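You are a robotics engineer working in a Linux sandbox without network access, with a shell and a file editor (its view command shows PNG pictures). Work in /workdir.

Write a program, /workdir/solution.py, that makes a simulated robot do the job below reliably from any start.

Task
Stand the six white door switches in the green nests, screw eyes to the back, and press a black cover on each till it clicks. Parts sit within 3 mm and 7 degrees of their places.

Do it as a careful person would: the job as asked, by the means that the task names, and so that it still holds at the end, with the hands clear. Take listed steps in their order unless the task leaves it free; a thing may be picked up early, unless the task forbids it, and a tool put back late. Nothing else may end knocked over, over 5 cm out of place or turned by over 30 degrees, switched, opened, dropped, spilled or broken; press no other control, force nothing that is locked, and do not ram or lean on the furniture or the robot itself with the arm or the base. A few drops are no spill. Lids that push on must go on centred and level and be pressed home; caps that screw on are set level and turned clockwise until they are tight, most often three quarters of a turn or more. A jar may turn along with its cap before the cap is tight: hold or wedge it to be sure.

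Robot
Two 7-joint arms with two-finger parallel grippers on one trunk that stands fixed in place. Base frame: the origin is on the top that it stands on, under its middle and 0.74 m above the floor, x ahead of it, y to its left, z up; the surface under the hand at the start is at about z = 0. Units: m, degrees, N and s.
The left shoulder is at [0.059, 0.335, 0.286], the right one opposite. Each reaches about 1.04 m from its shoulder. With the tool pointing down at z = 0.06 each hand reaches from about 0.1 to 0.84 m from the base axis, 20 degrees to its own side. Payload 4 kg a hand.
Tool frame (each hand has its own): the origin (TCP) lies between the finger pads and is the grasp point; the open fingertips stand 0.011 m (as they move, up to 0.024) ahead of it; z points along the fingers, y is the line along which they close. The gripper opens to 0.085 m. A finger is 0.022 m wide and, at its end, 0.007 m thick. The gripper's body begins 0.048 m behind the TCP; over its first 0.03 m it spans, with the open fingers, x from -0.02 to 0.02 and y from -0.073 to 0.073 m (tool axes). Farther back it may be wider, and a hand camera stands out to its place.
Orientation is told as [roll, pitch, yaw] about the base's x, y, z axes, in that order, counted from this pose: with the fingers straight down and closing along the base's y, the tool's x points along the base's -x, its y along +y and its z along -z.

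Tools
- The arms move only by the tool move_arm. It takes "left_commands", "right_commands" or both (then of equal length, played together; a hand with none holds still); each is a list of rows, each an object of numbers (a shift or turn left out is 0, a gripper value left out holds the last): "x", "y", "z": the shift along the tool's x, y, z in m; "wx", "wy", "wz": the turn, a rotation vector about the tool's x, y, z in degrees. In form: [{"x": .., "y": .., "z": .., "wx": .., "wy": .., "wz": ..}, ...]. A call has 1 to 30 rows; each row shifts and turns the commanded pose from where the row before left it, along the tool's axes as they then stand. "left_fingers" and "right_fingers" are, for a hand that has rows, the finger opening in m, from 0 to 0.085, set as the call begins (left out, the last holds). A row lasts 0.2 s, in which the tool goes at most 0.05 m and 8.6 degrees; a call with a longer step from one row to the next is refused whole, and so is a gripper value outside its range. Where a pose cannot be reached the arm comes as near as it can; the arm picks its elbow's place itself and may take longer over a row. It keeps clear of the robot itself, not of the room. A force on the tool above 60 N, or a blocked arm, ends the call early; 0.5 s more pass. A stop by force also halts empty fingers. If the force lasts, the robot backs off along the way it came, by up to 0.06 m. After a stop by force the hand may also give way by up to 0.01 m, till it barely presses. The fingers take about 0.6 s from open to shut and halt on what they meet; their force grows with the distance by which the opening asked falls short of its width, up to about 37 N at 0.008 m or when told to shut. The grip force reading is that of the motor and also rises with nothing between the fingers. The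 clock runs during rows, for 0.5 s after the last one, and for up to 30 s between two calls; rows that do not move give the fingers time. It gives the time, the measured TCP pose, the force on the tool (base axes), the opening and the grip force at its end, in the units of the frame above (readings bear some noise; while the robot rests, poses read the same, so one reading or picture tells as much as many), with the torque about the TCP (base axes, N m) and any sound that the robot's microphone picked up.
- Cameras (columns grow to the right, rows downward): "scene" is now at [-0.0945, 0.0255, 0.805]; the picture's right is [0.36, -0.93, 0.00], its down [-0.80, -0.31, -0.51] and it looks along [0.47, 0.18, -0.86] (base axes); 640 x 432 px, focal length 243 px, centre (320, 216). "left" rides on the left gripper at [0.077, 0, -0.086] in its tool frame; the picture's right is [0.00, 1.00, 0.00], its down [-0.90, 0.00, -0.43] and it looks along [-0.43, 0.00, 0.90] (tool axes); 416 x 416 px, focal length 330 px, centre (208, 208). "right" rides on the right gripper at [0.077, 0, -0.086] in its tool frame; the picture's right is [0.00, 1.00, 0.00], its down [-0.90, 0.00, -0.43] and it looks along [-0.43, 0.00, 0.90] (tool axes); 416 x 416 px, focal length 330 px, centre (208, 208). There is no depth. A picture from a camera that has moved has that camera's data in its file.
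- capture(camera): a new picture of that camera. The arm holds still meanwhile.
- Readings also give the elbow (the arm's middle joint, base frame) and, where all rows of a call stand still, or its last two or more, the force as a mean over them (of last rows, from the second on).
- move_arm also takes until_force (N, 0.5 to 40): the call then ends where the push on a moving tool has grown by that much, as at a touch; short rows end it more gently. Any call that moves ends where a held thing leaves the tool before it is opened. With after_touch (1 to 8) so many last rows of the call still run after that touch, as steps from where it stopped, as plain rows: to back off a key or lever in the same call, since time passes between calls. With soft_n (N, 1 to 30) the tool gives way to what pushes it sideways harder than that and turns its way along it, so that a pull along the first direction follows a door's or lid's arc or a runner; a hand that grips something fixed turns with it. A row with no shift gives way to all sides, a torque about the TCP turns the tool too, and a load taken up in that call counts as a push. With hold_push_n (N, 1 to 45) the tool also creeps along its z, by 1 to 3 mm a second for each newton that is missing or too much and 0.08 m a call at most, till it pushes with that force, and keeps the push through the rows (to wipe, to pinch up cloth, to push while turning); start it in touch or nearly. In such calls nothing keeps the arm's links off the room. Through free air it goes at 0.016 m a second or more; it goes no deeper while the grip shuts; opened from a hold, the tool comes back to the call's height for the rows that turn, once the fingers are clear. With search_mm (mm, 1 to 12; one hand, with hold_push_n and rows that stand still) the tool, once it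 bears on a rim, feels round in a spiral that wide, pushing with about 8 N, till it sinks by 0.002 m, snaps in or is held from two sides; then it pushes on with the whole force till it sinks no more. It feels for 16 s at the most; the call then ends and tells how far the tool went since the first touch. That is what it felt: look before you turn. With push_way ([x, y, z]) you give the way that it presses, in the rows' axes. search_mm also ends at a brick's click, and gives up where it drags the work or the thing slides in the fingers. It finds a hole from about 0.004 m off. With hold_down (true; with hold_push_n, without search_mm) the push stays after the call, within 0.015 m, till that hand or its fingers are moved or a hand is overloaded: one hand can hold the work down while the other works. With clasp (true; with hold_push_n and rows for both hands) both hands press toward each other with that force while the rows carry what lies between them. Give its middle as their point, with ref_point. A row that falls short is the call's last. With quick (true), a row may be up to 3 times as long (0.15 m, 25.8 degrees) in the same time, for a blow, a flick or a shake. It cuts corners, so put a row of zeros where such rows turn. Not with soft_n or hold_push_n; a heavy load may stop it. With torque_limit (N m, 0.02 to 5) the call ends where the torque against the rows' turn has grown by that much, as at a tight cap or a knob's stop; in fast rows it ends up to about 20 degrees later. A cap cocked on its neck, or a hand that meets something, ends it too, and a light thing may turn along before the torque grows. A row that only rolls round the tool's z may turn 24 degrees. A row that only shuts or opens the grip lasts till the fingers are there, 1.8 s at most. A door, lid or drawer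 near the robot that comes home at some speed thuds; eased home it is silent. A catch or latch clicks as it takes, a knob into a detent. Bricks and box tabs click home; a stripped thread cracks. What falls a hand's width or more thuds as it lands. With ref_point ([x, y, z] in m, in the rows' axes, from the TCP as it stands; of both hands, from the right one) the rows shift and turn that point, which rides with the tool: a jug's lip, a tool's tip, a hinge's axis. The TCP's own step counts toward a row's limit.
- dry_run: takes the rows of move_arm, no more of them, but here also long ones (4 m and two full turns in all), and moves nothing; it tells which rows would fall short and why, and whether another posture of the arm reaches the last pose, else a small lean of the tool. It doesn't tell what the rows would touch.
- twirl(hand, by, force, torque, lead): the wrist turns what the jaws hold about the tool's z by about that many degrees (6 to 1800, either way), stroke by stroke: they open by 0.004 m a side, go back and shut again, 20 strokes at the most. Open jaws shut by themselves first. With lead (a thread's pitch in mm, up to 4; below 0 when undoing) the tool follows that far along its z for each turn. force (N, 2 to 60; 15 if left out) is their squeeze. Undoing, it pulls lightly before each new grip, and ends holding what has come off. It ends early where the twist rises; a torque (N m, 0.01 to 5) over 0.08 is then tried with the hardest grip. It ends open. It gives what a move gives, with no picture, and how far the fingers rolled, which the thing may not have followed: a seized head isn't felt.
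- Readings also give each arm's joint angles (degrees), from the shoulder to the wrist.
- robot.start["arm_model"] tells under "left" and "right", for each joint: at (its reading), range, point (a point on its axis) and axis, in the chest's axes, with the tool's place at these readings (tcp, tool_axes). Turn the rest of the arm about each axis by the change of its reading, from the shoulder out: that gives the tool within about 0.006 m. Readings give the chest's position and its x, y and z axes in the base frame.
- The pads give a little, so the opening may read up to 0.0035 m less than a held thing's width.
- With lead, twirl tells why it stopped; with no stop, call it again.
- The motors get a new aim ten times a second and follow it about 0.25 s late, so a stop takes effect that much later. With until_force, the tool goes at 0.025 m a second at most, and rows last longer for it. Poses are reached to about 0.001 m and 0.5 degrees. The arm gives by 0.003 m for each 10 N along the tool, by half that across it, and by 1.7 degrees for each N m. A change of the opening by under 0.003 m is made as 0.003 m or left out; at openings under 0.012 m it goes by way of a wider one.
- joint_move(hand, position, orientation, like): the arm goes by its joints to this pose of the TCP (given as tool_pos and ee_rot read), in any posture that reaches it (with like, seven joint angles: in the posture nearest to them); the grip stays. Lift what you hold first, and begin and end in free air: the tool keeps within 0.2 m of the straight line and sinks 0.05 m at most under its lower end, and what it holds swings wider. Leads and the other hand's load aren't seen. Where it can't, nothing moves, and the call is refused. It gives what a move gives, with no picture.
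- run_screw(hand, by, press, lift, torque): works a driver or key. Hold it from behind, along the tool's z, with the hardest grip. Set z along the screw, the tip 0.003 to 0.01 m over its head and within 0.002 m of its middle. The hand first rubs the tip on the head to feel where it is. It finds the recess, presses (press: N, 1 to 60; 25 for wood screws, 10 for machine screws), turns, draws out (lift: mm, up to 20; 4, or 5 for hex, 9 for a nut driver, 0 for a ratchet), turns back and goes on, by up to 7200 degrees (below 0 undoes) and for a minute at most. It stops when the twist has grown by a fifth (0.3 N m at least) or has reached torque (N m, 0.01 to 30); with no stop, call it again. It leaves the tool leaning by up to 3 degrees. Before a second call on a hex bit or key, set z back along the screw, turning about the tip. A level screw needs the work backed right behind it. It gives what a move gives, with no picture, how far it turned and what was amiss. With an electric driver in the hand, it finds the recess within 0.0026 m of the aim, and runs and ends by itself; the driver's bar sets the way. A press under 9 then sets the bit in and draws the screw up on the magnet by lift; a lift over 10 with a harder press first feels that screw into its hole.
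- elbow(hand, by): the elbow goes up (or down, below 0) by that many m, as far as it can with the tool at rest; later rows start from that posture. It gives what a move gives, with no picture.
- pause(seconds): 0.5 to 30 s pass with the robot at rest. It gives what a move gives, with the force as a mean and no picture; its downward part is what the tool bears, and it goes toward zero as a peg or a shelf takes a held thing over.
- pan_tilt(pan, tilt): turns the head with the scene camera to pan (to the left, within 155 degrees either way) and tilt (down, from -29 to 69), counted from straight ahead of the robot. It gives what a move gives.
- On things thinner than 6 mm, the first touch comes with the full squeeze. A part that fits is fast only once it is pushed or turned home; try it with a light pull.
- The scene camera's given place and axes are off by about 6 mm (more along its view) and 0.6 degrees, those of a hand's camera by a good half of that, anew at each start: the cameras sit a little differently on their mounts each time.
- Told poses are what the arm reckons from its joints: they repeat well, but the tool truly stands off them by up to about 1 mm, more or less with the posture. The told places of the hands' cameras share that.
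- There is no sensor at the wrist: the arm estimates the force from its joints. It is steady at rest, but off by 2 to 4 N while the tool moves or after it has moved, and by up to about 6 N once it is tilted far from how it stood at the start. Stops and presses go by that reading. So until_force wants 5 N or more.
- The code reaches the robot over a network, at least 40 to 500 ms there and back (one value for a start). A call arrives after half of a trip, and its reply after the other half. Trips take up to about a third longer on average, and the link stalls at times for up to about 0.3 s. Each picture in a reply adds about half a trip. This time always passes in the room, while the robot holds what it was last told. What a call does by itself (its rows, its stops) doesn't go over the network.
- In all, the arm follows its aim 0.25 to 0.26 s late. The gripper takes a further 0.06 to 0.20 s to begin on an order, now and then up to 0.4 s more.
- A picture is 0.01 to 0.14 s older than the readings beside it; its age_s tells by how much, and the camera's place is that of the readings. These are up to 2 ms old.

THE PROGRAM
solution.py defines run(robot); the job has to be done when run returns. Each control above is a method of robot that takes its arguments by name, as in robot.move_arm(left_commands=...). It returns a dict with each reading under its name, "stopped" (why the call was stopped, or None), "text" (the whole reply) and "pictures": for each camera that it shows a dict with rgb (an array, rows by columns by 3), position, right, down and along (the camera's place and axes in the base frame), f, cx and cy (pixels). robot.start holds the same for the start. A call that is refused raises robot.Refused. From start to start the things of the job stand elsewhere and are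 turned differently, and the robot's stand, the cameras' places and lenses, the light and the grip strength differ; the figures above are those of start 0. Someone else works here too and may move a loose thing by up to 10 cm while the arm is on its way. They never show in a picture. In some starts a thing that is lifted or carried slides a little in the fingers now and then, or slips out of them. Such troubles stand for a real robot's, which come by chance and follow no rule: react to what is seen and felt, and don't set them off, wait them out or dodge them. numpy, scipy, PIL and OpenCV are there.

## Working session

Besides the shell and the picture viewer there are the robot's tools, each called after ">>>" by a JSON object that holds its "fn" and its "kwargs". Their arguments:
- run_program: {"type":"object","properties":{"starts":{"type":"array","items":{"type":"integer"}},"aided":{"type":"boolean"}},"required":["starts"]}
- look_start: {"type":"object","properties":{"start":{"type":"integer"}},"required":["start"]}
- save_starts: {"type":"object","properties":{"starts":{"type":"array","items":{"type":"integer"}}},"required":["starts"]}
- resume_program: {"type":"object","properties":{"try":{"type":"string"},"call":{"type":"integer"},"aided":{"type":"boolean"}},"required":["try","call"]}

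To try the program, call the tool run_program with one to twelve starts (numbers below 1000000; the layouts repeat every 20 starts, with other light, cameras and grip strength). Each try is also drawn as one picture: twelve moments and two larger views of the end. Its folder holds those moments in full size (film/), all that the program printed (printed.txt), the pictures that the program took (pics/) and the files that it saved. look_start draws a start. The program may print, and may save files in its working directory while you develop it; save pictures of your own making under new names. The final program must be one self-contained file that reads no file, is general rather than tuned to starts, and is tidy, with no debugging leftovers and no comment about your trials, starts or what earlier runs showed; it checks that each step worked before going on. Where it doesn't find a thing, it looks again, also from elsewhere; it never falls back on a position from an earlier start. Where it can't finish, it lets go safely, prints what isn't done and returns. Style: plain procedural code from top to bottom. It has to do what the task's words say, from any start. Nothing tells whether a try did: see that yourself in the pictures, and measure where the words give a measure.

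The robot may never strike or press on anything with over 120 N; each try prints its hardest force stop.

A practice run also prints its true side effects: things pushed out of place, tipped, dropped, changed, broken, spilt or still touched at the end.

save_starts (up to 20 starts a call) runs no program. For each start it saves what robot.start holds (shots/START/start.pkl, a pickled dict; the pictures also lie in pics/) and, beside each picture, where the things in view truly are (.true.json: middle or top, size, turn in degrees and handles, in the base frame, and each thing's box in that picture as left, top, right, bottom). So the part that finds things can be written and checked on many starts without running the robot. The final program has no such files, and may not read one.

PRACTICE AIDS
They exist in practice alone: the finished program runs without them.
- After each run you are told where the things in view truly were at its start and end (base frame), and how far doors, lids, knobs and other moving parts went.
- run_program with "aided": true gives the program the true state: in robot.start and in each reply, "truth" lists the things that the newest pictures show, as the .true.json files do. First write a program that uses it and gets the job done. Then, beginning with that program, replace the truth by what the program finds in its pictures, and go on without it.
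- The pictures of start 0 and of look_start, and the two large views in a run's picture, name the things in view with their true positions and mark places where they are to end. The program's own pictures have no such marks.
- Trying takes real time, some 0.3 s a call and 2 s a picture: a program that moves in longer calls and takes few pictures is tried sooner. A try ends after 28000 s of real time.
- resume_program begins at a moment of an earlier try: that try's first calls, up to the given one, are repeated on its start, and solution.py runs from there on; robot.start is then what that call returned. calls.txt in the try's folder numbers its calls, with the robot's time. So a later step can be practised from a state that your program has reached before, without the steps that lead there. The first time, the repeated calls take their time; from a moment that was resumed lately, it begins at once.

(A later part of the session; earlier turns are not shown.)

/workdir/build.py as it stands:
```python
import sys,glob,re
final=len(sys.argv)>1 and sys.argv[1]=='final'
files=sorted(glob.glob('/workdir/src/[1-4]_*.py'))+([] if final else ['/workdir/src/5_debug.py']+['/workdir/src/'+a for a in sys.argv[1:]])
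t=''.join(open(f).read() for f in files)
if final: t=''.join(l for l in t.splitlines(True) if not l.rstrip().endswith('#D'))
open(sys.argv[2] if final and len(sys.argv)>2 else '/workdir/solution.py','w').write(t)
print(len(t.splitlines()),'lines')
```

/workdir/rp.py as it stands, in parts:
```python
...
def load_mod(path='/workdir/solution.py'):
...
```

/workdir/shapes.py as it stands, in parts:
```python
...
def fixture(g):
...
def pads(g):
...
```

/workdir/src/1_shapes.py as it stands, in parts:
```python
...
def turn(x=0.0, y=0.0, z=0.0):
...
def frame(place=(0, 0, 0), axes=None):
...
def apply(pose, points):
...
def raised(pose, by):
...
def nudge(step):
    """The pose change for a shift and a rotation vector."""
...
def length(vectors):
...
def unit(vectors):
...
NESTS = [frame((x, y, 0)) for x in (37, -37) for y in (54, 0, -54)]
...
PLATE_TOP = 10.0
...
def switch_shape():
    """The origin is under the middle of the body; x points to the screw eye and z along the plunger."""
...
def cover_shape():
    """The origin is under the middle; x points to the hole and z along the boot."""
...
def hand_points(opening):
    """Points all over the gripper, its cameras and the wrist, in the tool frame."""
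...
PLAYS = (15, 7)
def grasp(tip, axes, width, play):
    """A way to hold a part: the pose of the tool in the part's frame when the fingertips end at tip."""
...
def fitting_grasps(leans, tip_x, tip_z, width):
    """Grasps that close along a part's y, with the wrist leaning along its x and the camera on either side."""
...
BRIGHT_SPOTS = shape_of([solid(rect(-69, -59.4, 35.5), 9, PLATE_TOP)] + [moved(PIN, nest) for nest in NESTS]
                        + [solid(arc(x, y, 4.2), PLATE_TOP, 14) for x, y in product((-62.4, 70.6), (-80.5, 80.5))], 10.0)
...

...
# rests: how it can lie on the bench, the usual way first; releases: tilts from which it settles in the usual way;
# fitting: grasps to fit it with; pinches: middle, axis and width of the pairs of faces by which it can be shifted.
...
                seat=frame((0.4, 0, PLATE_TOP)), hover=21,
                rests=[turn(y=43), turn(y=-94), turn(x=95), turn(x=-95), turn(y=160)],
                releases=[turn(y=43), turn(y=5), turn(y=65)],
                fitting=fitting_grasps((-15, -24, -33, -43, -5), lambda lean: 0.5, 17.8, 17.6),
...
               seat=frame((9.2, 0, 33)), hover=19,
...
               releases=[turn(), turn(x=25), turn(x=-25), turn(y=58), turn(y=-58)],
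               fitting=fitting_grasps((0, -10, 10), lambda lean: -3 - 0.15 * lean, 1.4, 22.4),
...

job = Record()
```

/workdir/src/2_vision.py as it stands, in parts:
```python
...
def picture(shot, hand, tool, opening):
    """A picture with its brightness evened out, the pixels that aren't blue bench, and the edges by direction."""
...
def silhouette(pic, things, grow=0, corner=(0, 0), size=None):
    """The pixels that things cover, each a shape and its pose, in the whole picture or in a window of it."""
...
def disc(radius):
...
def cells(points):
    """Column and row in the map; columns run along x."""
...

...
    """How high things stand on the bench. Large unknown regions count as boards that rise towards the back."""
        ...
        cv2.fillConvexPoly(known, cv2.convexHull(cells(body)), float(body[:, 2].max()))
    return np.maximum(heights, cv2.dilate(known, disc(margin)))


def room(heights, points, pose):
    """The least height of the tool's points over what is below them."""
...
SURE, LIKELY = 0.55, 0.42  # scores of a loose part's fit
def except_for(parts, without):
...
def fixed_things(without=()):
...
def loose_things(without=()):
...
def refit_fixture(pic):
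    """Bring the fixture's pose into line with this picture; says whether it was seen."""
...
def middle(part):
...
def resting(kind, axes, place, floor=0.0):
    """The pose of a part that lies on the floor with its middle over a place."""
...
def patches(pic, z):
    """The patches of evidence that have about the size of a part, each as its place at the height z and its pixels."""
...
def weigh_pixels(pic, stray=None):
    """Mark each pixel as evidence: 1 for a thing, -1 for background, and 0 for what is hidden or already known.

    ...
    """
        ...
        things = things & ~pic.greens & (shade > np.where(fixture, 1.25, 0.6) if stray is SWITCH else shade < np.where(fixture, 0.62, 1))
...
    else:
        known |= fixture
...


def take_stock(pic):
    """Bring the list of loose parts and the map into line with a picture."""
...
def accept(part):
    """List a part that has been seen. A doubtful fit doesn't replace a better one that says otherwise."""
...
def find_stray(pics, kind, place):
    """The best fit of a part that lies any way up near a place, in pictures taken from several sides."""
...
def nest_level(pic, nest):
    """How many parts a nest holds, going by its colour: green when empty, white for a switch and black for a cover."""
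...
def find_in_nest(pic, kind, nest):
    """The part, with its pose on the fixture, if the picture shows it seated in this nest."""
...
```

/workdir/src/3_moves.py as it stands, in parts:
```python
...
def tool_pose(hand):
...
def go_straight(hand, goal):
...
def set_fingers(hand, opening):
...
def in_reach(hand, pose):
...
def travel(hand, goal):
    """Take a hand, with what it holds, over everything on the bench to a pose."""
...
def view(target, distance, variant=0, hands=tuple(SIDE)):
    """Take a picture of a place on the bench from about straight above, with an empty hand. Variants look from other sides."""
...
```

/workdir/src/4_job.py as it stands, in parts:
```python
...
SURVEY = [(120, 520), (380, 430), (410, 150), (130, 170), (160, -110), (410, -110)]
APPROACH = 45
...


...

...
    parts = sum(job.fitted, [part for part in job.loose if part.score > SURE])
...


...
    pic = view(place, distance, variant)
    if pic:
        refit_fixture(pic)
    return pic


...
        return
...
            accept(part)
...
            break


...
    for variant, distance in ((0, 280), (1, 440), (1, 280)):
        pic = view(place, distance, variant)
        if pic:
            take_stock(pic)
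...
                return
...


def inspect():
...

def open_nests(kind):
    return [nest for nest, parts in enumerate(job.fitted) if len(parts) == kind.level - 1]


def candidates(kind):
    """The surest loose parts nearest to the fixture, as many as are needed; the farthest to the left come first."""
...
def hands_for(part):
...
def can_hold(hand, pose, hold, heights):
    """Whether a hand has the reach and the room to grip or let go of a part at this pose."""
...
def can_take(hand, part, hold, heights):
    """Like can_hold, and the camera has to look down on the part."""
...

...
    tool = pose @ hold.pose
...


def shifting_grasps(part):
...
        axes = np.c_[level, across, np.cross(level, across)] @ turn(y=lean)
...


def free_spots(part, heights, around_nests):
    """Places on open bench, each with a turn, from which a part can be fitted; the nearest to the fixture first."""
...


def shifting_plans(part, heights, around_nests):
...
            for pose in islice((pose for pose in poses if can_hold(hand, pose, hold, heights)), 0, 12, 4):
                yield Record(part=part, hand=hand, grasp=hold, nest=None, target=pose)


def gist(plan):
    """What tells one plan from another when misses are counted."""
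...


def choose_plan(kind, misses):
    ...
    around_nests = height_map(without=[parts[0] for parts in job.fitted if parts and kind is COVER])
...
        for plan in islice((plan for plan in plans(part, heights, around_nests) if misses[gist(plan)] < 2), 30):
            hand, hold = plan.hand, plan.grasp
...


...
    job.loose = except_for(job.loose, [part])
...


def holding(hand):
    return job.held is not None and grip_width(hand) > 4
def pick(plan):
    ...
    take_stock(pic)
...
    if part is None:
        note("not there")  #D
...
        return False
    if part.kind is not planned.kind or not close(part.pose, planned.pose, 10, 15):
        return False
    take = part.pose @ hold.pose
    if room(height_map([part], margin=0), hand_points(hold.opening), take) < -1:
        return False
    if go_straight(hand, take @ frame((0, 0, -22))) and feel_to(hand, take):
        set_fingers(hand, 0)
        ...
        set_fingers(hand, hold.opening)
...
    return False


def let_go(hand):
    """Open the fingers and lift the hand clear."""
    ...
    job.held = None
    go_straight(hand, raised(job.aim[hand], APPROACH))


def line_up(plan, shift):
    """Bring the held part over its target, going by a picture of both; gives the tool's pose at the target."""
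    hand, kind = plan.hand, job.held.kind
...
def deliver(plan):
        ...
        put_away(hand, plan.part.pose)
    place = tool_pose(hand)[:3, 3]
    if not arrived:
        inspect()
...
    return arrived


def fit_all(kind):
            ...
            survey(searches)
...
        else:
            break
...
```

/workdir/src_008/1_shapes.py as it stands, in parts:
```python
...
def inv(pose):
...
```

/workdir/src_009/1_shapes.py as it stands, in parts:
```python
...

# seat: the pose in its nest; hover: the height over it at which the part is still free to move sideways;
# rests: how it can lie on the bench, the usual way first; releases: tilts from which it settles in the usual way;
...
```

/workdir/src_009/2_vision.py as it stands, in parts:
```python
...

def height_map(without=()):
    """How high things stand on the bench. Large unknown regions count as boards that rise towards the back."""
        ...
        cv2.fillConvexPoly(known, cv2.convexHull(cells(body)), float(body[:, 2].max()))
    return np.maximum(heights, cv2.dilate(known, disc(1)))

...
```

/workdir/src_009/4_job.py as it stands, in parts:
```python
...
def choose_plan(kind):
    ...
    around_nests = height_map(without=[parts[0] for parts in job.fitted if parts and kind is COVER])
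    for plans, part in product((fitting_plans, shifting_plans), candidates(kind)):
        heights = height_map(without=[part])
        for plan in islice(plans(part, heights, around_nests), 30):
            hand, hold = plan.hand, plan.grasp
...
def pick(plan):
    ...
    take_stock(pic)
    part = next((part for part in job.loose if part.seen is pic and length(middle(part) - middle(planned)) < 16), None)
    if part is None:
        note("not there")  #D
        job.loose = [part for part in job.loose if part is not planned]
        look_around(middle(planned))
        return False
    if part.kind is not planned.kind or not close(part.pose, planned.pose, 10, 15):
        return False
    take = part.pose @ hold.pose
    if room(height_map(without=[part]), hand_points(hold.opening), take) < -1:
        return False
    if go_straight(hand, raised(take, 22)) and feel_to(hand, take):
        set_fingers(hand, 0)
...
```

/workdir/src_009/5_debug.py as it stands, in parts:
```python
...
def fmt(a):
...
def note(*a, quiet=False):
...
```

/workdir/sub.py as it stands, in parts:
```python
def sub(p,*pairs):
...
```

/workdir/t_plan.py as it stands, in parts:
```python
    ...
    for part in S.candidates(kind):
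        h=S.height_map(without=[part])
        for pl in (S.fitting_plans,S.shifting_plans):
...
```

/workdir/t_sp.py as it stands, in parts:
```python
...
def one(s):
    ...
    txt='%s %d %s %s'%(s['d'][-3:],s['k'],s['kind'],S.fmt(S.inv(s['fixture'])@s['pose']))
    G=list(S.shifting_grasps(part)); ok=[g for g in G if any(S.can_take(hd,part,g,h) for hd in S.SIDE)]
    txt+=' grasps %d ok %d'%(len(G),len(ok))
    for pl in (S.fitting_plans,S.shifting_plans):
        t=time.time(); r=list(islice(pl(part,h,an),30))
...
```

```bash
cd /workdir && python3 - <<'E'
from sub import *
between('src/1_shapes.py','# seat: the pose in its nest','job = Record()','''# level: how many parts a nest holds with this one; shade: the range of its brightness in a picture;
# seat: its pose in the nest; hover: the height over that at which it is still free to move sideways;
# rests: how it can lie on the bench, the usual way first; releases: tilts from which it settles in the usual way;
# fitting: grasps to fit it with; pinches: middle, axis and width of the pairs of faces by which it can be shifted.
SWITCH = Record(name="switch", level=1, shade=(60, math.inf), shape=switch_shape(), middle=np.array([2.0, 0, 17]),
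                seat=frame((0.4, 0, PLATE_TOP)), hover=21,
                rests=[turn(y=43), turn(y=-94), turn(x=95), turn(x=-95), turn(y=160)],
                releases=[turn(y=43), turn(y=5), turn(y=65)],
                fitting=fitting_grasps((-15, -24, -33, -43, -5), lambda lean: 0.5, 17.8, 17.6),
                pinches=[((0.5, 0, 25), 1, 17.6), ((-9, 0, 25), 1, 17.6), ((14, 0, 25), 1, 17.6), ((8.7, 0, 25), 0, 43.8),
                         ((-5, 0, 5), 1, 13.6), ((0, 0, 12), 0, 23)])
COVER = Record(name="cover", level=2, shade=(0, 110), shape=cover_shape(), middle=np.array([-2.0, 0, 6]),
               seat=frame((9.2, 0, 33)), hover=19,
               rests=[turn(), turn(x=100), turn(x=-100), turn(y=162)],
               releases=[turn(), turn(x=25), turn(x=-25), turn(y=58), turn(y=-58)],
               fitting=fitting_grasps((0, -10, 10), lambda lean: -3 - 0.15 * lean, 1.4, 22.4),
               pinches=[((-3, 0, 4), 1, 22.4), ((0, 0, 4), 0, 49.5), ((-14, 0, 4), 1, 22.4), ((10, 0, 4), 1, 22.4)])

''')
sub('src/2_vision.py',
('def height_map(without=()):','def height_map(without=(), margin=1):'),
('cv2.dilate(known, disc(1))','cv2.dilate(known, disc(margin))'),
('''        doubtful = [part for part in job.loose if part.score < SURE]
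        known |= silhouette(pic, [(BRIGHT_SPOTS, job.fixture)] * (stray is SWITCH) + fixed_things()[1:] + loose_things(doubtful), 2)
''','''        fitted = [(shape, pose) for shape, pose in fixed_things() if shape is stray.shape]
        loose = loose_things(without=[part for part in job.loose if part.score < SURE])
        known |= silhouette(pic, fitted + loose + [(BRIGHT_SPOTS, job.fixture)] * (stray is SWITCH), 2)
'''))
between('src/4_job.py','def all_found():','def open_nests','''def all_found(kind):
    parts = sum(job.fitted, [part for part in job.loose if part.score > SURE])
    return sum(part.kind is kind for part in parts) >= len(NESTS)


def view_near_fixture(place, distance, variant):
    pic = view(place, distance, variant)
    if pic:
        refit_fixture(pic)
    return pic


def seek_stray(kind, place):
    """Look for a part that lies on the fixture or leans on something: the likely patches round a place, each from three sides."""
    overview = view_near_fixture(place, 330, 0)
    if overview is None:
        return
    weigh_pixels(overview, kind)
    for spot in sorted((spot for spot, _ in patches(overview, 20)), key=lambda spot: length(spot - place))[:4]:
        pics = [pic for pic in (view_near_fixture(spot, 250, variant) for variant in (0, 1, 1)) if pic]
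        part = find_stray(pics, kind, spot) if len(pics) > 1 else None
        note("  STRAY", spot.round(), part and (round(part.score, 2), part.detail, part.pose))  #D
        if part and part.score > 0.25:
            part.score = 1.0
            accept(part)
        if all_found(kind):
            break


def look_around(kind, place):
    """Look round a place, from farther off and from other sides, until all parts of a kind are accounted for."""
    for variant, distance in ((0, 280), (1, 440), (1, 280)):
        pic = view(place, distance, variant)
        if pic:
            take_stock(pic)
            if all_found(kind):
                return
    seek_stray(kind, place)


def inspect():
    """Bring the list of what is in the nests into line with a picture. A cover counts only if it has been heard to click."""
    pic = view(job.fixture[:3, 3], 260)
    if pic and refit_fixture(pic):
        for nest, parts in enumerate(job.fitted):
            level = nest_level(pic, nest)
            if level is not None and level < len(parts):
                note("NEST LOST", nest, level)  #D
                del parts[level:]
            elif level == SWITCH.level and not parts:
                parts.extend(filter(None, [find_in_nest(pic, SWITCH, nest)]))
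                note("ADOPTED", nest, len(parts))  #D


''')
between('src/4_job.py','def shifting_grasps','def free_spots','''def clears_bench(pose, hold):
    tool = pose @ hold.pose
    return tool[2, 2] < -0.5 and all(apply(tool, hand_points(round(opening)))[:, 2].min() > 1.2 for opening in (hold.opening, hold.width))


def shifting_grasps(part):
    """Grasps of a part as it lies, the most upright first, in which nothing wider than the pinched faces is between the pads."""
    down = -part.pose[2, :3]
    for lean, play, (centre, axis, width), depth, slide, side in product(LEANS, PLAYS, part.kind.pinches, (6, 4, 2.5), (0, 7, -7), (1, -1)):
        across = side * np.eye(3)[axis]
        level = unit(np.cross(across, down))
        axes = np.c_[level, across, np.cross(level, across)] @ turn(y=lean)
        tip = centre + axes @ (slide, 0, depth)
        x, y, z = ((part.kind.shape.points - tip) @ axes).T
        if abs(down[axis]) < 0.71 and (np.abs(y[(np.abs(x) < 12) & (z < 1)]) < width / 2 + 0.5).all():
            yield grasp(tip, axes, width, play)


''')
between('src/4_job.py','def shifting_plans','def gist','''def shifting_plans(part, heights, around_nests):
    """Ways to lay a part on open bench: the usual way up if possible, else part of the way there, else as it is."""
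    kind, spots = part.kind, free_spots(part, heights, around_nests)
    grasps = [hold for hold in shifting_grasps(part) if clears_bench(part.pose, hold)]
    takes = [(hand, hold) for hold, hand in product(grasps, hands_for(part)) if can_take(hand, part, hold, heights)]
    for release, (hand, hold) in product(kind.releases + kind.rests[1:] + [part.pose[:3, :3]], takes):
        if clears_bench(raised(resting(kind, release, (0, 0)), 2), hold):
            poses = (raised(resting(kind, turn(z=yaw) @ release, place), 2) for place, yaw in spots)
            for pose in islice((pose for pose in poses if can_hold(hand, pose, hold, heights)), 0, 12, 4):
                yield Record(part=part, hand=hand, grasp=hold, nest=None, target=pose)


''')
sub('src/4_job.py',
('APPROACH = 45\n','APPROACH = 45\nLEANS = (0, 15, -15, 30, -30, 42, -42, 50, -50, 58, -58)\n'),
('''    for plans, part in product((fitting_plans, shifting_plans), candidates(kind)):
        heights = height_map(without=[part])
''','''    options = product(((fitting_plans, 1), (shifting_plans, 0)), candidates(kind))
    for (plans, margin), part in sorted(options, key=lambda option: not option[1].stray):
        heights = height_map([part], margin)
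'''),
('''    part = next((part for part in job.loose if part.seen is pic and length(middle(part) - middle(planned)) < 16), None)
    if part is None:
        note("not there")  #D
        job.loose = except_for(job.loose, [planned])
        look_around(middle(planned))
        return False
''','''    part = next((part for part in job.loose if (part.seen is pic or part.stray) and length(middle(part) - middle(planned)) < 16), None)
    if part is None:
        note("not there")  #D
        lose_track_of(planned)
        return False
'''),
('room(height_map(without=[part]), hand_points(hold.opening), take) < -1','room(height_map([part], margin=0), hand_points(hold.opening), take) < -1'),
('go_straight(hand, raised(take, 22)) and','go_straight(hand, take @ frame((0, 0, -22))) and'),
('''    go_straight(hand, raised(job.aim[hand], APPROACH))
    return False


def let_go''','''    note("GRASP FAILED")  #D
    go_straight(hand, job.aim[hand] @ frame((0, 0, -APPROACH)))
    lose_track_of(part)
    return False


def let_go'''),
('def holding(hand):','''def lose_track_of(part):
    job.loose = except_for(job.loose, [part])
    look_around(part.kind, middle(part))


def holding(hand):'''),
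('''    look_around(tool_pose(hand)[:3, 3])
    if not arrived:
        inspect()
    return arrived
''','''    place = tool_pose(hand)[:3, 3]
    if not arrived:
        inspect()
    look_around(kind, place)
    return arrived
'''),
('''            for part in candidates(kind):
                look_around(middle(part))
''','''            for place in [job.fixture[:3, 3]] + [middle(part) for part in candidates(kind)]:
                look_around(kind, place)
'''))
E
python3 build.py; sed -i 's/h=S.height_map(without=\[part\])/h=S.height_map([part],0)/' t_sp.py; OMP_NUM_THREADS=1 timeout 560 python3 t_sp.py
```

```text
1422 lines
100 2 switch <-42.0 -36.9 31.0|-80.1 3.2 -124.7> grasps 512 ok 198 | 0 0s | 30 1s right w44 o59 tool [ 0.5   0.06 -0.86] up [-0.09  0.    1.  ]
102 0 cover <17.1 32.7 27.7|135.2 -24.2 -56.0> grasps 1584 ok 0 | 0 0s | 0 1s
105 0 switch <-17.8 -122.5 33.8|-172.2 18.6 -123.6> grasps 2256 ok 652 | 0 0s | 30 2s left w14 o29 tool [ 0.66 -0.13 -0.74] up [-0.91  0.    0.42]
105 1 switch <-40.1 -31.2 12.4|-0.2 42.9 10.0> grasps 1756 ok 109 | 4 0s right w18 o25 tool [-0. -0. -1.] | 30 1s right w18 o33 tool [-0. -0. -1.] up [-0.68  0.    0.73]
105 2 switch <43.2 27.1 15.8|87.0 6.7 -93.5> grasps 544 ok 0 | 0 0s | 0 1s
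107 0 switch <-69.8 -14.7 16.9|85.9 1.3 21.6> grasps 528 ok 8 | 0 0s | 30 1s right w44 o51 tool [-0.   -0.02 -1.  ] up [ 0.    1.   -0.09]
107 1 switch <-14.3 34.0 18.6|50.3 40.0 -10.6> grasps 1832 ok 0 | 0 0s | 0 1s
109 0 cover <-82.3 -6.4 16.2|-146.1 -9.3 69.4> grasps 1584 ok 108 | 0 0s | 30 1s right w50 o64 tool [ 0.    0.16 -0.99] up [ 0.   -0.98 -0.17]
109 2 cover <28.8 28.0 9.5|2.9 -3.2 5.1> grasps 1584 ok 0 | 0 0s | 0 1s
111 2 switch <98.5 -51.0 35.7|171.1 20.3 154.8> grasps 2260 ok 413 | 0 0s | 30 2s left w23 o30 tool [ 0.47 -0.35 -0.81] up [ 0.    1.   -0.09]
114 2 cover <13.5 14.2 18.6|-67.6 0.1 69.5> grasps 396 ok 0 | 0 0s | 0 1s
117 0 switch <9.3 -63.2 13.7|-0.3 43.0 95.4> grasps 1760 ok 2 | 0 0s | 30 2s right w18 o25 tool [ 0.26  0.   -0.97] up [-0.68  0.    0.73]
117 1 switch <-39.9 37.0 17.1|60.7 29.9 28.9> grasps 492 ok 0 | 0 0s | 0 1s
```

```bash
cd /workdir && cat > t_sp2.py <<'E'
from t_sp import *
def two(s):
    S=load_mod(); lv=s['lv']; kind=getattr(S,s['kind'].upper())
    part=S.Record(kind=kind,pose=s['pose'],score=1,stray=True)
    vars(S.job).update(fixture=s['fixture'],loose=[part],free=np.ones(S.MAP_SIZE,bool),parked=set(),fitted=[[S.Record(kind=q,pose=S.NESTS[i]@q.seat) for q in (S.SWITCH,S.COVER)[:lv[i]]] for i in range(6)])
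    h=S.height_map([part],0)
    txt='%s %d %s %s %s'%(s['d'][-3:],s['k'],s['kind'],S.fmt(S.inv(s['fixture'])@s['pose']),lv)
    R=[]
    for g in S.shifting_grasps(part):
        t=part.pose@g.pose
        if t[2,2]<-.5:
            r=min(S.room(h,S.hand_points(round(o)),t) for o in (g.opening,g.width))
            R.append((round(r,1),g.width,g.opening,round((t@S.MOUNT)[2,2],2),[hd for hd in S.SIDE if S.in_reach(hd,t)],t[2,:3].round(2).tolist()))
    R.sort(key=lambda r:-r[0])
    return txt+''.join('\n    '+S.fmt(r) for r in R[:4])
if __name__=='__main__':
    for t in Pool(2).map(two,[U[i] for i in (1,4,6,8,10,12)],1): print(t)
E
OMP_NUM_THREADS=1 timeout 560 python3 t_sp2.py
```

```text
102 0 cover <17.1 32.7 27.7|135.2 -24.2 -56.0> [1, 1, 1, 1, 1, 1]
    [-0.8 22.4 29 -0.69 [left] [-0.0 0.64 -0.77]]
    [-0.8 22.4 29 -0.69 [left] [0.0 -0.64 -0.77]]
    [-1.5 22.4 37 -0.69 [left] [-0.0 0.64 -0.77]]
    [-1.5 22.4 37 -0.69 [left] [0.0 -0.64 -0.77]]
105 2 switch <43.2 27.1 15.8|87.0 6.7 -93.5> [0, 1, 1, 0, 0, 0]
    [-14.4 43.8 59 -0.99 [right] [0.5 -0.11 -0.86]]
    [-14.4 43.8 51 -0.99 [right] [0.5 -0.11 -0.86]]
    [-14.4 43.8 59 -0.56 [right] [-0.5 0.11 -0.86]]
    [-14.4 43.8 51 -0.56 [right] [-0.5 0.11 -0.86]]
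107 1 switch <-14.3 34.0 18.6|50.3 40.0 -10.6> [1, 0, 0, 0, 0, 0]
    [-2.8 17.6 25 -0.73 [left right] [-0.0 0.59 -0.81]]
    [-2.8 17.6 25 -0.73 [left right] [0.0 -0.59 -0.81]]
    [-3.5 17.6 25 -0.79 [left right] [0.21 0.59 -0.78]]
    [-3.5 17.6 25 -0.61 [left right] [-0.21 -0.59 -0.78]]
109 2 cover <28.8 28.0 9.5|2.9 -3.2 5.1> [1, 1, 1, 1, 1, 1]
    [-1.2 49.5 56 -0.9 [left right] [0.0 0.06 -1.0]]
    [-1.2 49.5 56 -0.9 [left right] [-0.0 -0.06 -1.0]]
    [-2.7 49.5 56 -0.9 [left right] [0.0 0.06 -1.0]]
    [-2.7 49.5 56 -0.9 [left right] [-0.0 -0.06 -1.0]]
114 2 cover <13.5 14.2 18.6|-67.6 0.1 69.5> [2, 2, 1, 1, 1, 1]
    [-27.7 49.5 64 -0.9 [left right] [-0.0 -0.0 -1.0]]
    [-27.7 49.5 64 -0.9 [left right] [0.0 0.0 -1.0]]
    [-28.1 49.5 64 -0.98 [left right] [0.26 0.0 -0.97]]
    [-28.1 49.5 64 -0.76 [left right] [-0.26 -0.0 -0.97]]
117 1 switch <-39.9 37.0 17.1|60.7 29.9 28.9> [1, 0, 1, 0, 0, 0]
    [-5.2 43.8 51 -0.85 [left right] [0.22 0.5 -0.84]]
    [-5.2 43.8 51 -0.66 [left right] [-0.22 -0.5 -0.84]]
    [-6.4 43.8 51 -0.85 [left right] [0.22 0.5 -0.84]]
    [-6.4 43.8 51 -0.66 [left right] [-0.22 -0.5 -0.84]]
```

```bash
cd /workdir && python3 - <<'E'
from sub import *
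sub('src/1_shapes.py',
('((-5, 0, 5), 1, 13.6), ((0, 0, 12), 0, 23)])','((-5, 0, 5), 1, 13.6), ((0, 0, 12), 0, 23), ((8, 0, 17), 2, 20.8)])'),
('((10, 0, 4), 1, 22.4)])','((10, 0, 4), 1, 22.4),\n                        ((14, 6, 3.4), 2, 6.8), ((14, -6, 3.4), 2, 6.8), ((-13.6, 0, 16), 0, 11), ((-13.6, 0, 16), 1, 11)])'))
sub('src/4_job.py',
('def shifting_grasps(part):','def shifting_grasps(part, skew):'),
('yield grasp(tip, axes, width, play)','yield grasp(tip, axes @ skew, width, play)'),
('LEANS = (','SKEWS = (turn(), turn(z=7), turn(z=-7), turn(x=18), turn(x=-18))\nLEANS = ('))
between('src/4_job.py','    grasps = [hold for hold in shifting_grasps(part)','def gist','''    for skew in SKEWS:
        grasps = [hold for hold in shifting_grasps(part, skew) if clears_bench(part.pose, hold)]
        takes = [(hand, hold) for hold, hand in product(grasps, hands_for(part)) if can_take(hand, part, hold, heights)]
        for release, (hand, hold) in product(kind.releases + kind.rests[1:] + [part.pose[:3, :3]], takes):
            if clears_bench(raised(resting(kind, release, (0, 0)), 2), hold):
                poses = (raised(resting(kind, turn(z=yaw) @ release, place), 2) for place, yaw in spots)
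                for pose in islice((pose for pose in poses if can_hold(hand, pose, hold, heights)), 0, 12, 4):
                    yield Record(part=part, hand=hand, grasp=hold, nest=None, target=pose)


''')
sub('t_sp.py',("""    G=list(S.shifting_grasps(part)); ok=[g for g in G if any(S.can_take(hd,part,g,h) for hd in S.SIDE)]
    txt+=' grasps %d ok %d'%(len(G),len(ok))
""","""    txt+=' ok %s'%[sum(S.clears_bench(part.pose,g) and any(S.can_take(hd,part,g,h) for hd in S.SIDE) for g in S.shifting_grasps(part,k)) for k in S.SKEWS]
"""))
E
python3 build.py; OMP_NUM_THREADS=1 timeout 560 python3 t_sp.py
```

```text
1425 lines
100 2 switch <-42.0 -36.9 31.0|-80.1 3.2 -124.7> ok [204, 188, 234, np.int64(170), np.int64(178)] | 0 0s | 30 1s right w44 o59 tool [ 0.5   0.06 -0.86] up [-0.09  0.    1.  ]
102 0 cover <17.1 32.7 27.7|135.2 -24.2 -56.0> ok [np.int64(6), np.int64(3), np.int64(6), np.int64(31), np.int64(26)] | 0 0s | 30 1s left w7 o22 tool [ 0.38  0.65 -0.66] up [0.85 0.   0.53]
105 0 switch <-17.8 -122.5 33.8|-172.2 18.6 -123.6> ok [625, 610, 649, np.int64(461), np.int64(471)] | 0 0s | 30 2s left w14 o29 tool [ 0.66 -0.13 -0.74] up [-0.91  0.    0.42]
105 1 switch <-40.1 -31.2 12.4|-0.2 42.9 10.0> ok [np.int64(109), np.int64(117), np.int64(105), np.int64(41), np.int64(49)] | 4 0s right w18 o25 tool [-0. -0. -1.] | 30 2s right w18 o33 tool [-0. -0. -1.] up [-0.68  0.    0.73]
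105 2 switch <43.2 27.1 15.8|87.0 6.7 -93.5> ok [0, 0, 0, np.int64(0), np.int64(0)] | 0 0s | 0 4s
107 0 switch <-69.8 -14.7 16.9|85.9 1.3 21.6> ok [8, 20, 2, np.int64(2), np.int64(2)] | 0 0s | 30 1s right w44 o51 tool [-0.   -0.02 -1.  ] up [ 0.    1.   -0.09]
107 1 switch <-14.3 34.0 18.6|50.3 40.0 -10.6> ok [np.int64(0), np.int64(0), np.int64(0), np.int64(7), np.int64(8)] | 0 0s | 30 4s right w18 o33 tool [-0.    0.32 -0.95] up [-0.68  0.    0.73]
109 0 cover <-82.3 -6.4 16.2|-146.1 -9.3 69.4> ok [np.int64(96), np.int64(46), np.int64(100), np.int64(0), np.int64(0)] | 0 0s | 30 1s right w50 o64 tool [ 0.    0.16 -0.99] up [ 0.   -0.98 -0.17]
109 2 cover <28.8 28.0 9.5|2.9 -3.2 5.1> ok [0, 0, 0, np.int64(0), np.int64(0)] | 0 0s | 0 5s
111 2 switch <98.5 -51.0 35.7|171.1 20.3 154.8> ok [np.int64(411), np.int64(420), np.int64(425), np.int64(378), np.int64(359)] | 0 0s | 30 2s left w23 o30 tool [ 0.47 -0.35 -0.81] up [ 0.    1.   -0.09]
114 2 cover <13.5 14.2 18.6|-67.6 0.1 69.5> ok [np.int64(0), np.int64(0), np.int64(0), np.int64(0), np.int64(0)] | 0 0s | 0 4s
117 0 switch <9.3 -63.2 13.7|-0.3 43.0 95.4> ok [np.int64(2), np.int64(20), np.int64(0), np.int64(6), np.int64(6)] | 0 0s | 30 1s right w18 o25 tool [ 0.26  0.   -0.97] up [-0.68  0.    0.73]
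117 1 switch <-39.9 37.0 17.1|60.7 29.9 28.9> ok [np.int64(0), np.int64(0), np.int64(0), np.int64(0), np.int64(1)] | 0 0s | 12 3s right w44 o51 tool [ 0.43 -0.24 -0.87] up [-0.09  0.    1.  ]
```

```bash
cd /workdir && python3 - <<'E'
from sub import *
sub('src/1_shapes.py',
(', ((8, 0, 17), 2, 20.8)])','])'),
(''',
                        ((14, 6, 3.4), 2, 6.8), ((14, -6, 3.4), 2, 6.8), ((-13.6, 0, 16), 0, 11), ((-13.6, 0, 16), 1, 11)])''','])'))
sub('src/4_job.py',
('SKEWS = (turn(), turn(z=7), turn(z=-7), turn(x=18), turn(x=-18))','SKEWS = (turn(), turn(z=7), turn(z=-7), turn(x=5), turn(x=-5), turn(x=18), turn(x=-18))'))
open('src/x_drop.py','w').write('''

# ---- test: let some parts fall on the way
_fit = fit
INJ = Record(rng=None, count=0)


def fit(plan):
    if INJ.rng is None:
        INJ.rng = np.random.default_rng(int(job.robot.start["pictures"]["scene"]["rgb"].sum()))
        INJ.due = {int(INJ.rng.integers(0, 3)), int(INJ.rng.integers(3, 6)), int(INJ.rng.integers(6, 9)), int(INJ.rng.integers(9, 12))}
    done = sum(map(len, job.fitted))
    if done not in INJ.due:
        return _fit(plan)
    INJ.due.discard(done)
    rng, hand = INJ.rng, plan.hand
    over = rng.random() < 0.5
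    clear = cv2.dilate(height_map(), disc(25)) < 1
    for _ in range(400):
        goal = nudge(np.array([0, 0, 0, *rng.uniform(-35, 35, 2) * (not over), rng.uniform(-70, 70)])) @ plan.target @ inv(job.held.pose)
        goal[:3, 3] = apply(job.fixture, (*rng.uniform(-65, 65, 2), rng.uniform(95, 110)) if over else (*rng.uniform(-200, 200, 2), rng.uniform(90, 130)))
        if (over or clear[tuple(cells(goal[:3, 3])[::-1])] and goal[0, 3] > 130) and in_reach(hand, goal) and travel(hand, goal):
            break
    note("DROP", job.held.kind.name, "fixture" if over else "bench", tool_pose(hand) @ job.held.pose)
    set_fingers(hand, 60)
    set_fingers(hand, 0)
    return False
''')
E
OMP_NUM_THREADS=1 python3 build.py x_drop.py;  OMP_NUM_THREADS=1 timeout 560 python3 t_sp.py | cut -c1-60,100-
```

```text
1451 lines
100 2 switch <-42.0 -36.9 31.0|-80.1 3.2 -124.7> ok [198, 1864(174)] | 0 0s | 30 1s right w44 o59 tool [ 0.5   0.06 -0.86] up [-0.09  0.    1.  ]
102 0 cover <17.1 32.7 27.7|135.2 -24.2 -56.0> ok [np.int64(5), np.int64(6), np.int64(15), np.int64(16)] | 0 0s | 30 3s left w22 o37 tool [ 0.    0.57 -0.82] up [ 0.41  0.64 -0.65]
105 0 switch <-17.8 -122.5 33.8|-172.2 18.6 -123.6> ok [625,, np.int64(461), np.int64(471)] | 0 0s | 30 2s left w14 o29 tool [ 0.66 -0.13 -0.74] up [-0.91  0.    0.42]
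105 1 switch <-40.1 -31.2 12.4|-0.2 42.9 10.0> ok [np.int64(int64(100), np.int64(106), np.int64(41), np.int64(49)] | 4 0s right w18 o25 tool [-0. -0. -1.] | 30 1s right w18 o33 tool [-0. -0. -1.] up [-0.68  0.    0.73]
105 2 switch <43.2 27.1 15.8|87.0 6.7 -93.5> ok [0, 0, 0, 0,0 4s
107 0 switch <-69.8 -14.7 16.9|85.9 1.3 21.6> ok [8, 20, 2, | 30 1s right w44 o51 tool [-0.   -0.02 -1.  ] up [ 0.    1.   -0.09]
107 1 switch <-14.3 34.0 18.6|50.3 40.0 -10.6> ok [np.int64(0), np.int64(0), np.int64(7), np.int64(8)] | 0 0s | 30 6s right w18 o33 tool [-0.    0.32 -0.95] up [-0.68  0.    0.73]
109 0 cover <-82.3 -6.4 16.2|-146.1 -9.3 69.4> ok [np.int64(t64(56), np.int64(66), np.int64(0), np.int64(0)] | 0 0s | 30 1s right w50 o64 tool [ 0.    0.16 -0.99] up [ 0.   -0.98 -0.17]
109 2 cover <28.8 28.0 9.5|2.9 -3.2 5.1> ok [0, 0, 0, 0, 0, 
111 2 switch <98.5 -51.0 35.7|171.1 20.3 154.8> ok [np.int64.int64(385), np.int64(446), np.int64(378), np.int64(359)] | 0 0s | 30 2s left w23 o30 tool [ 0.47 -0.35 -0.81] up [ 0.    1.   -0.09]
114 2 cover <13.5 14.2 18.6|-67.6 0.1 69.5> ok [0, 0, 0, 0, 
117 0 switch <9.3 -63.2 13.7|-0.3 43.0 95.4> ok [np.int64(2)), np.int64(7), np.int64(6), np.int64(6)] | 0 0s | 30 1s right w18 o25 tool [ 0.26  0.   -0.97] up [-0.68  0.    0.73]
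117 1 switch <-39.9 37.0 17.1|60.7 29.9 28.9> ok [np.int64(0), np.int64(0), np.int64(0), np.int64(1)] | 0 0s | 12 4s right w44 o51 tool [ 0.43 -0.24 -0.87] up [-0.09  0.    1.  ]
```

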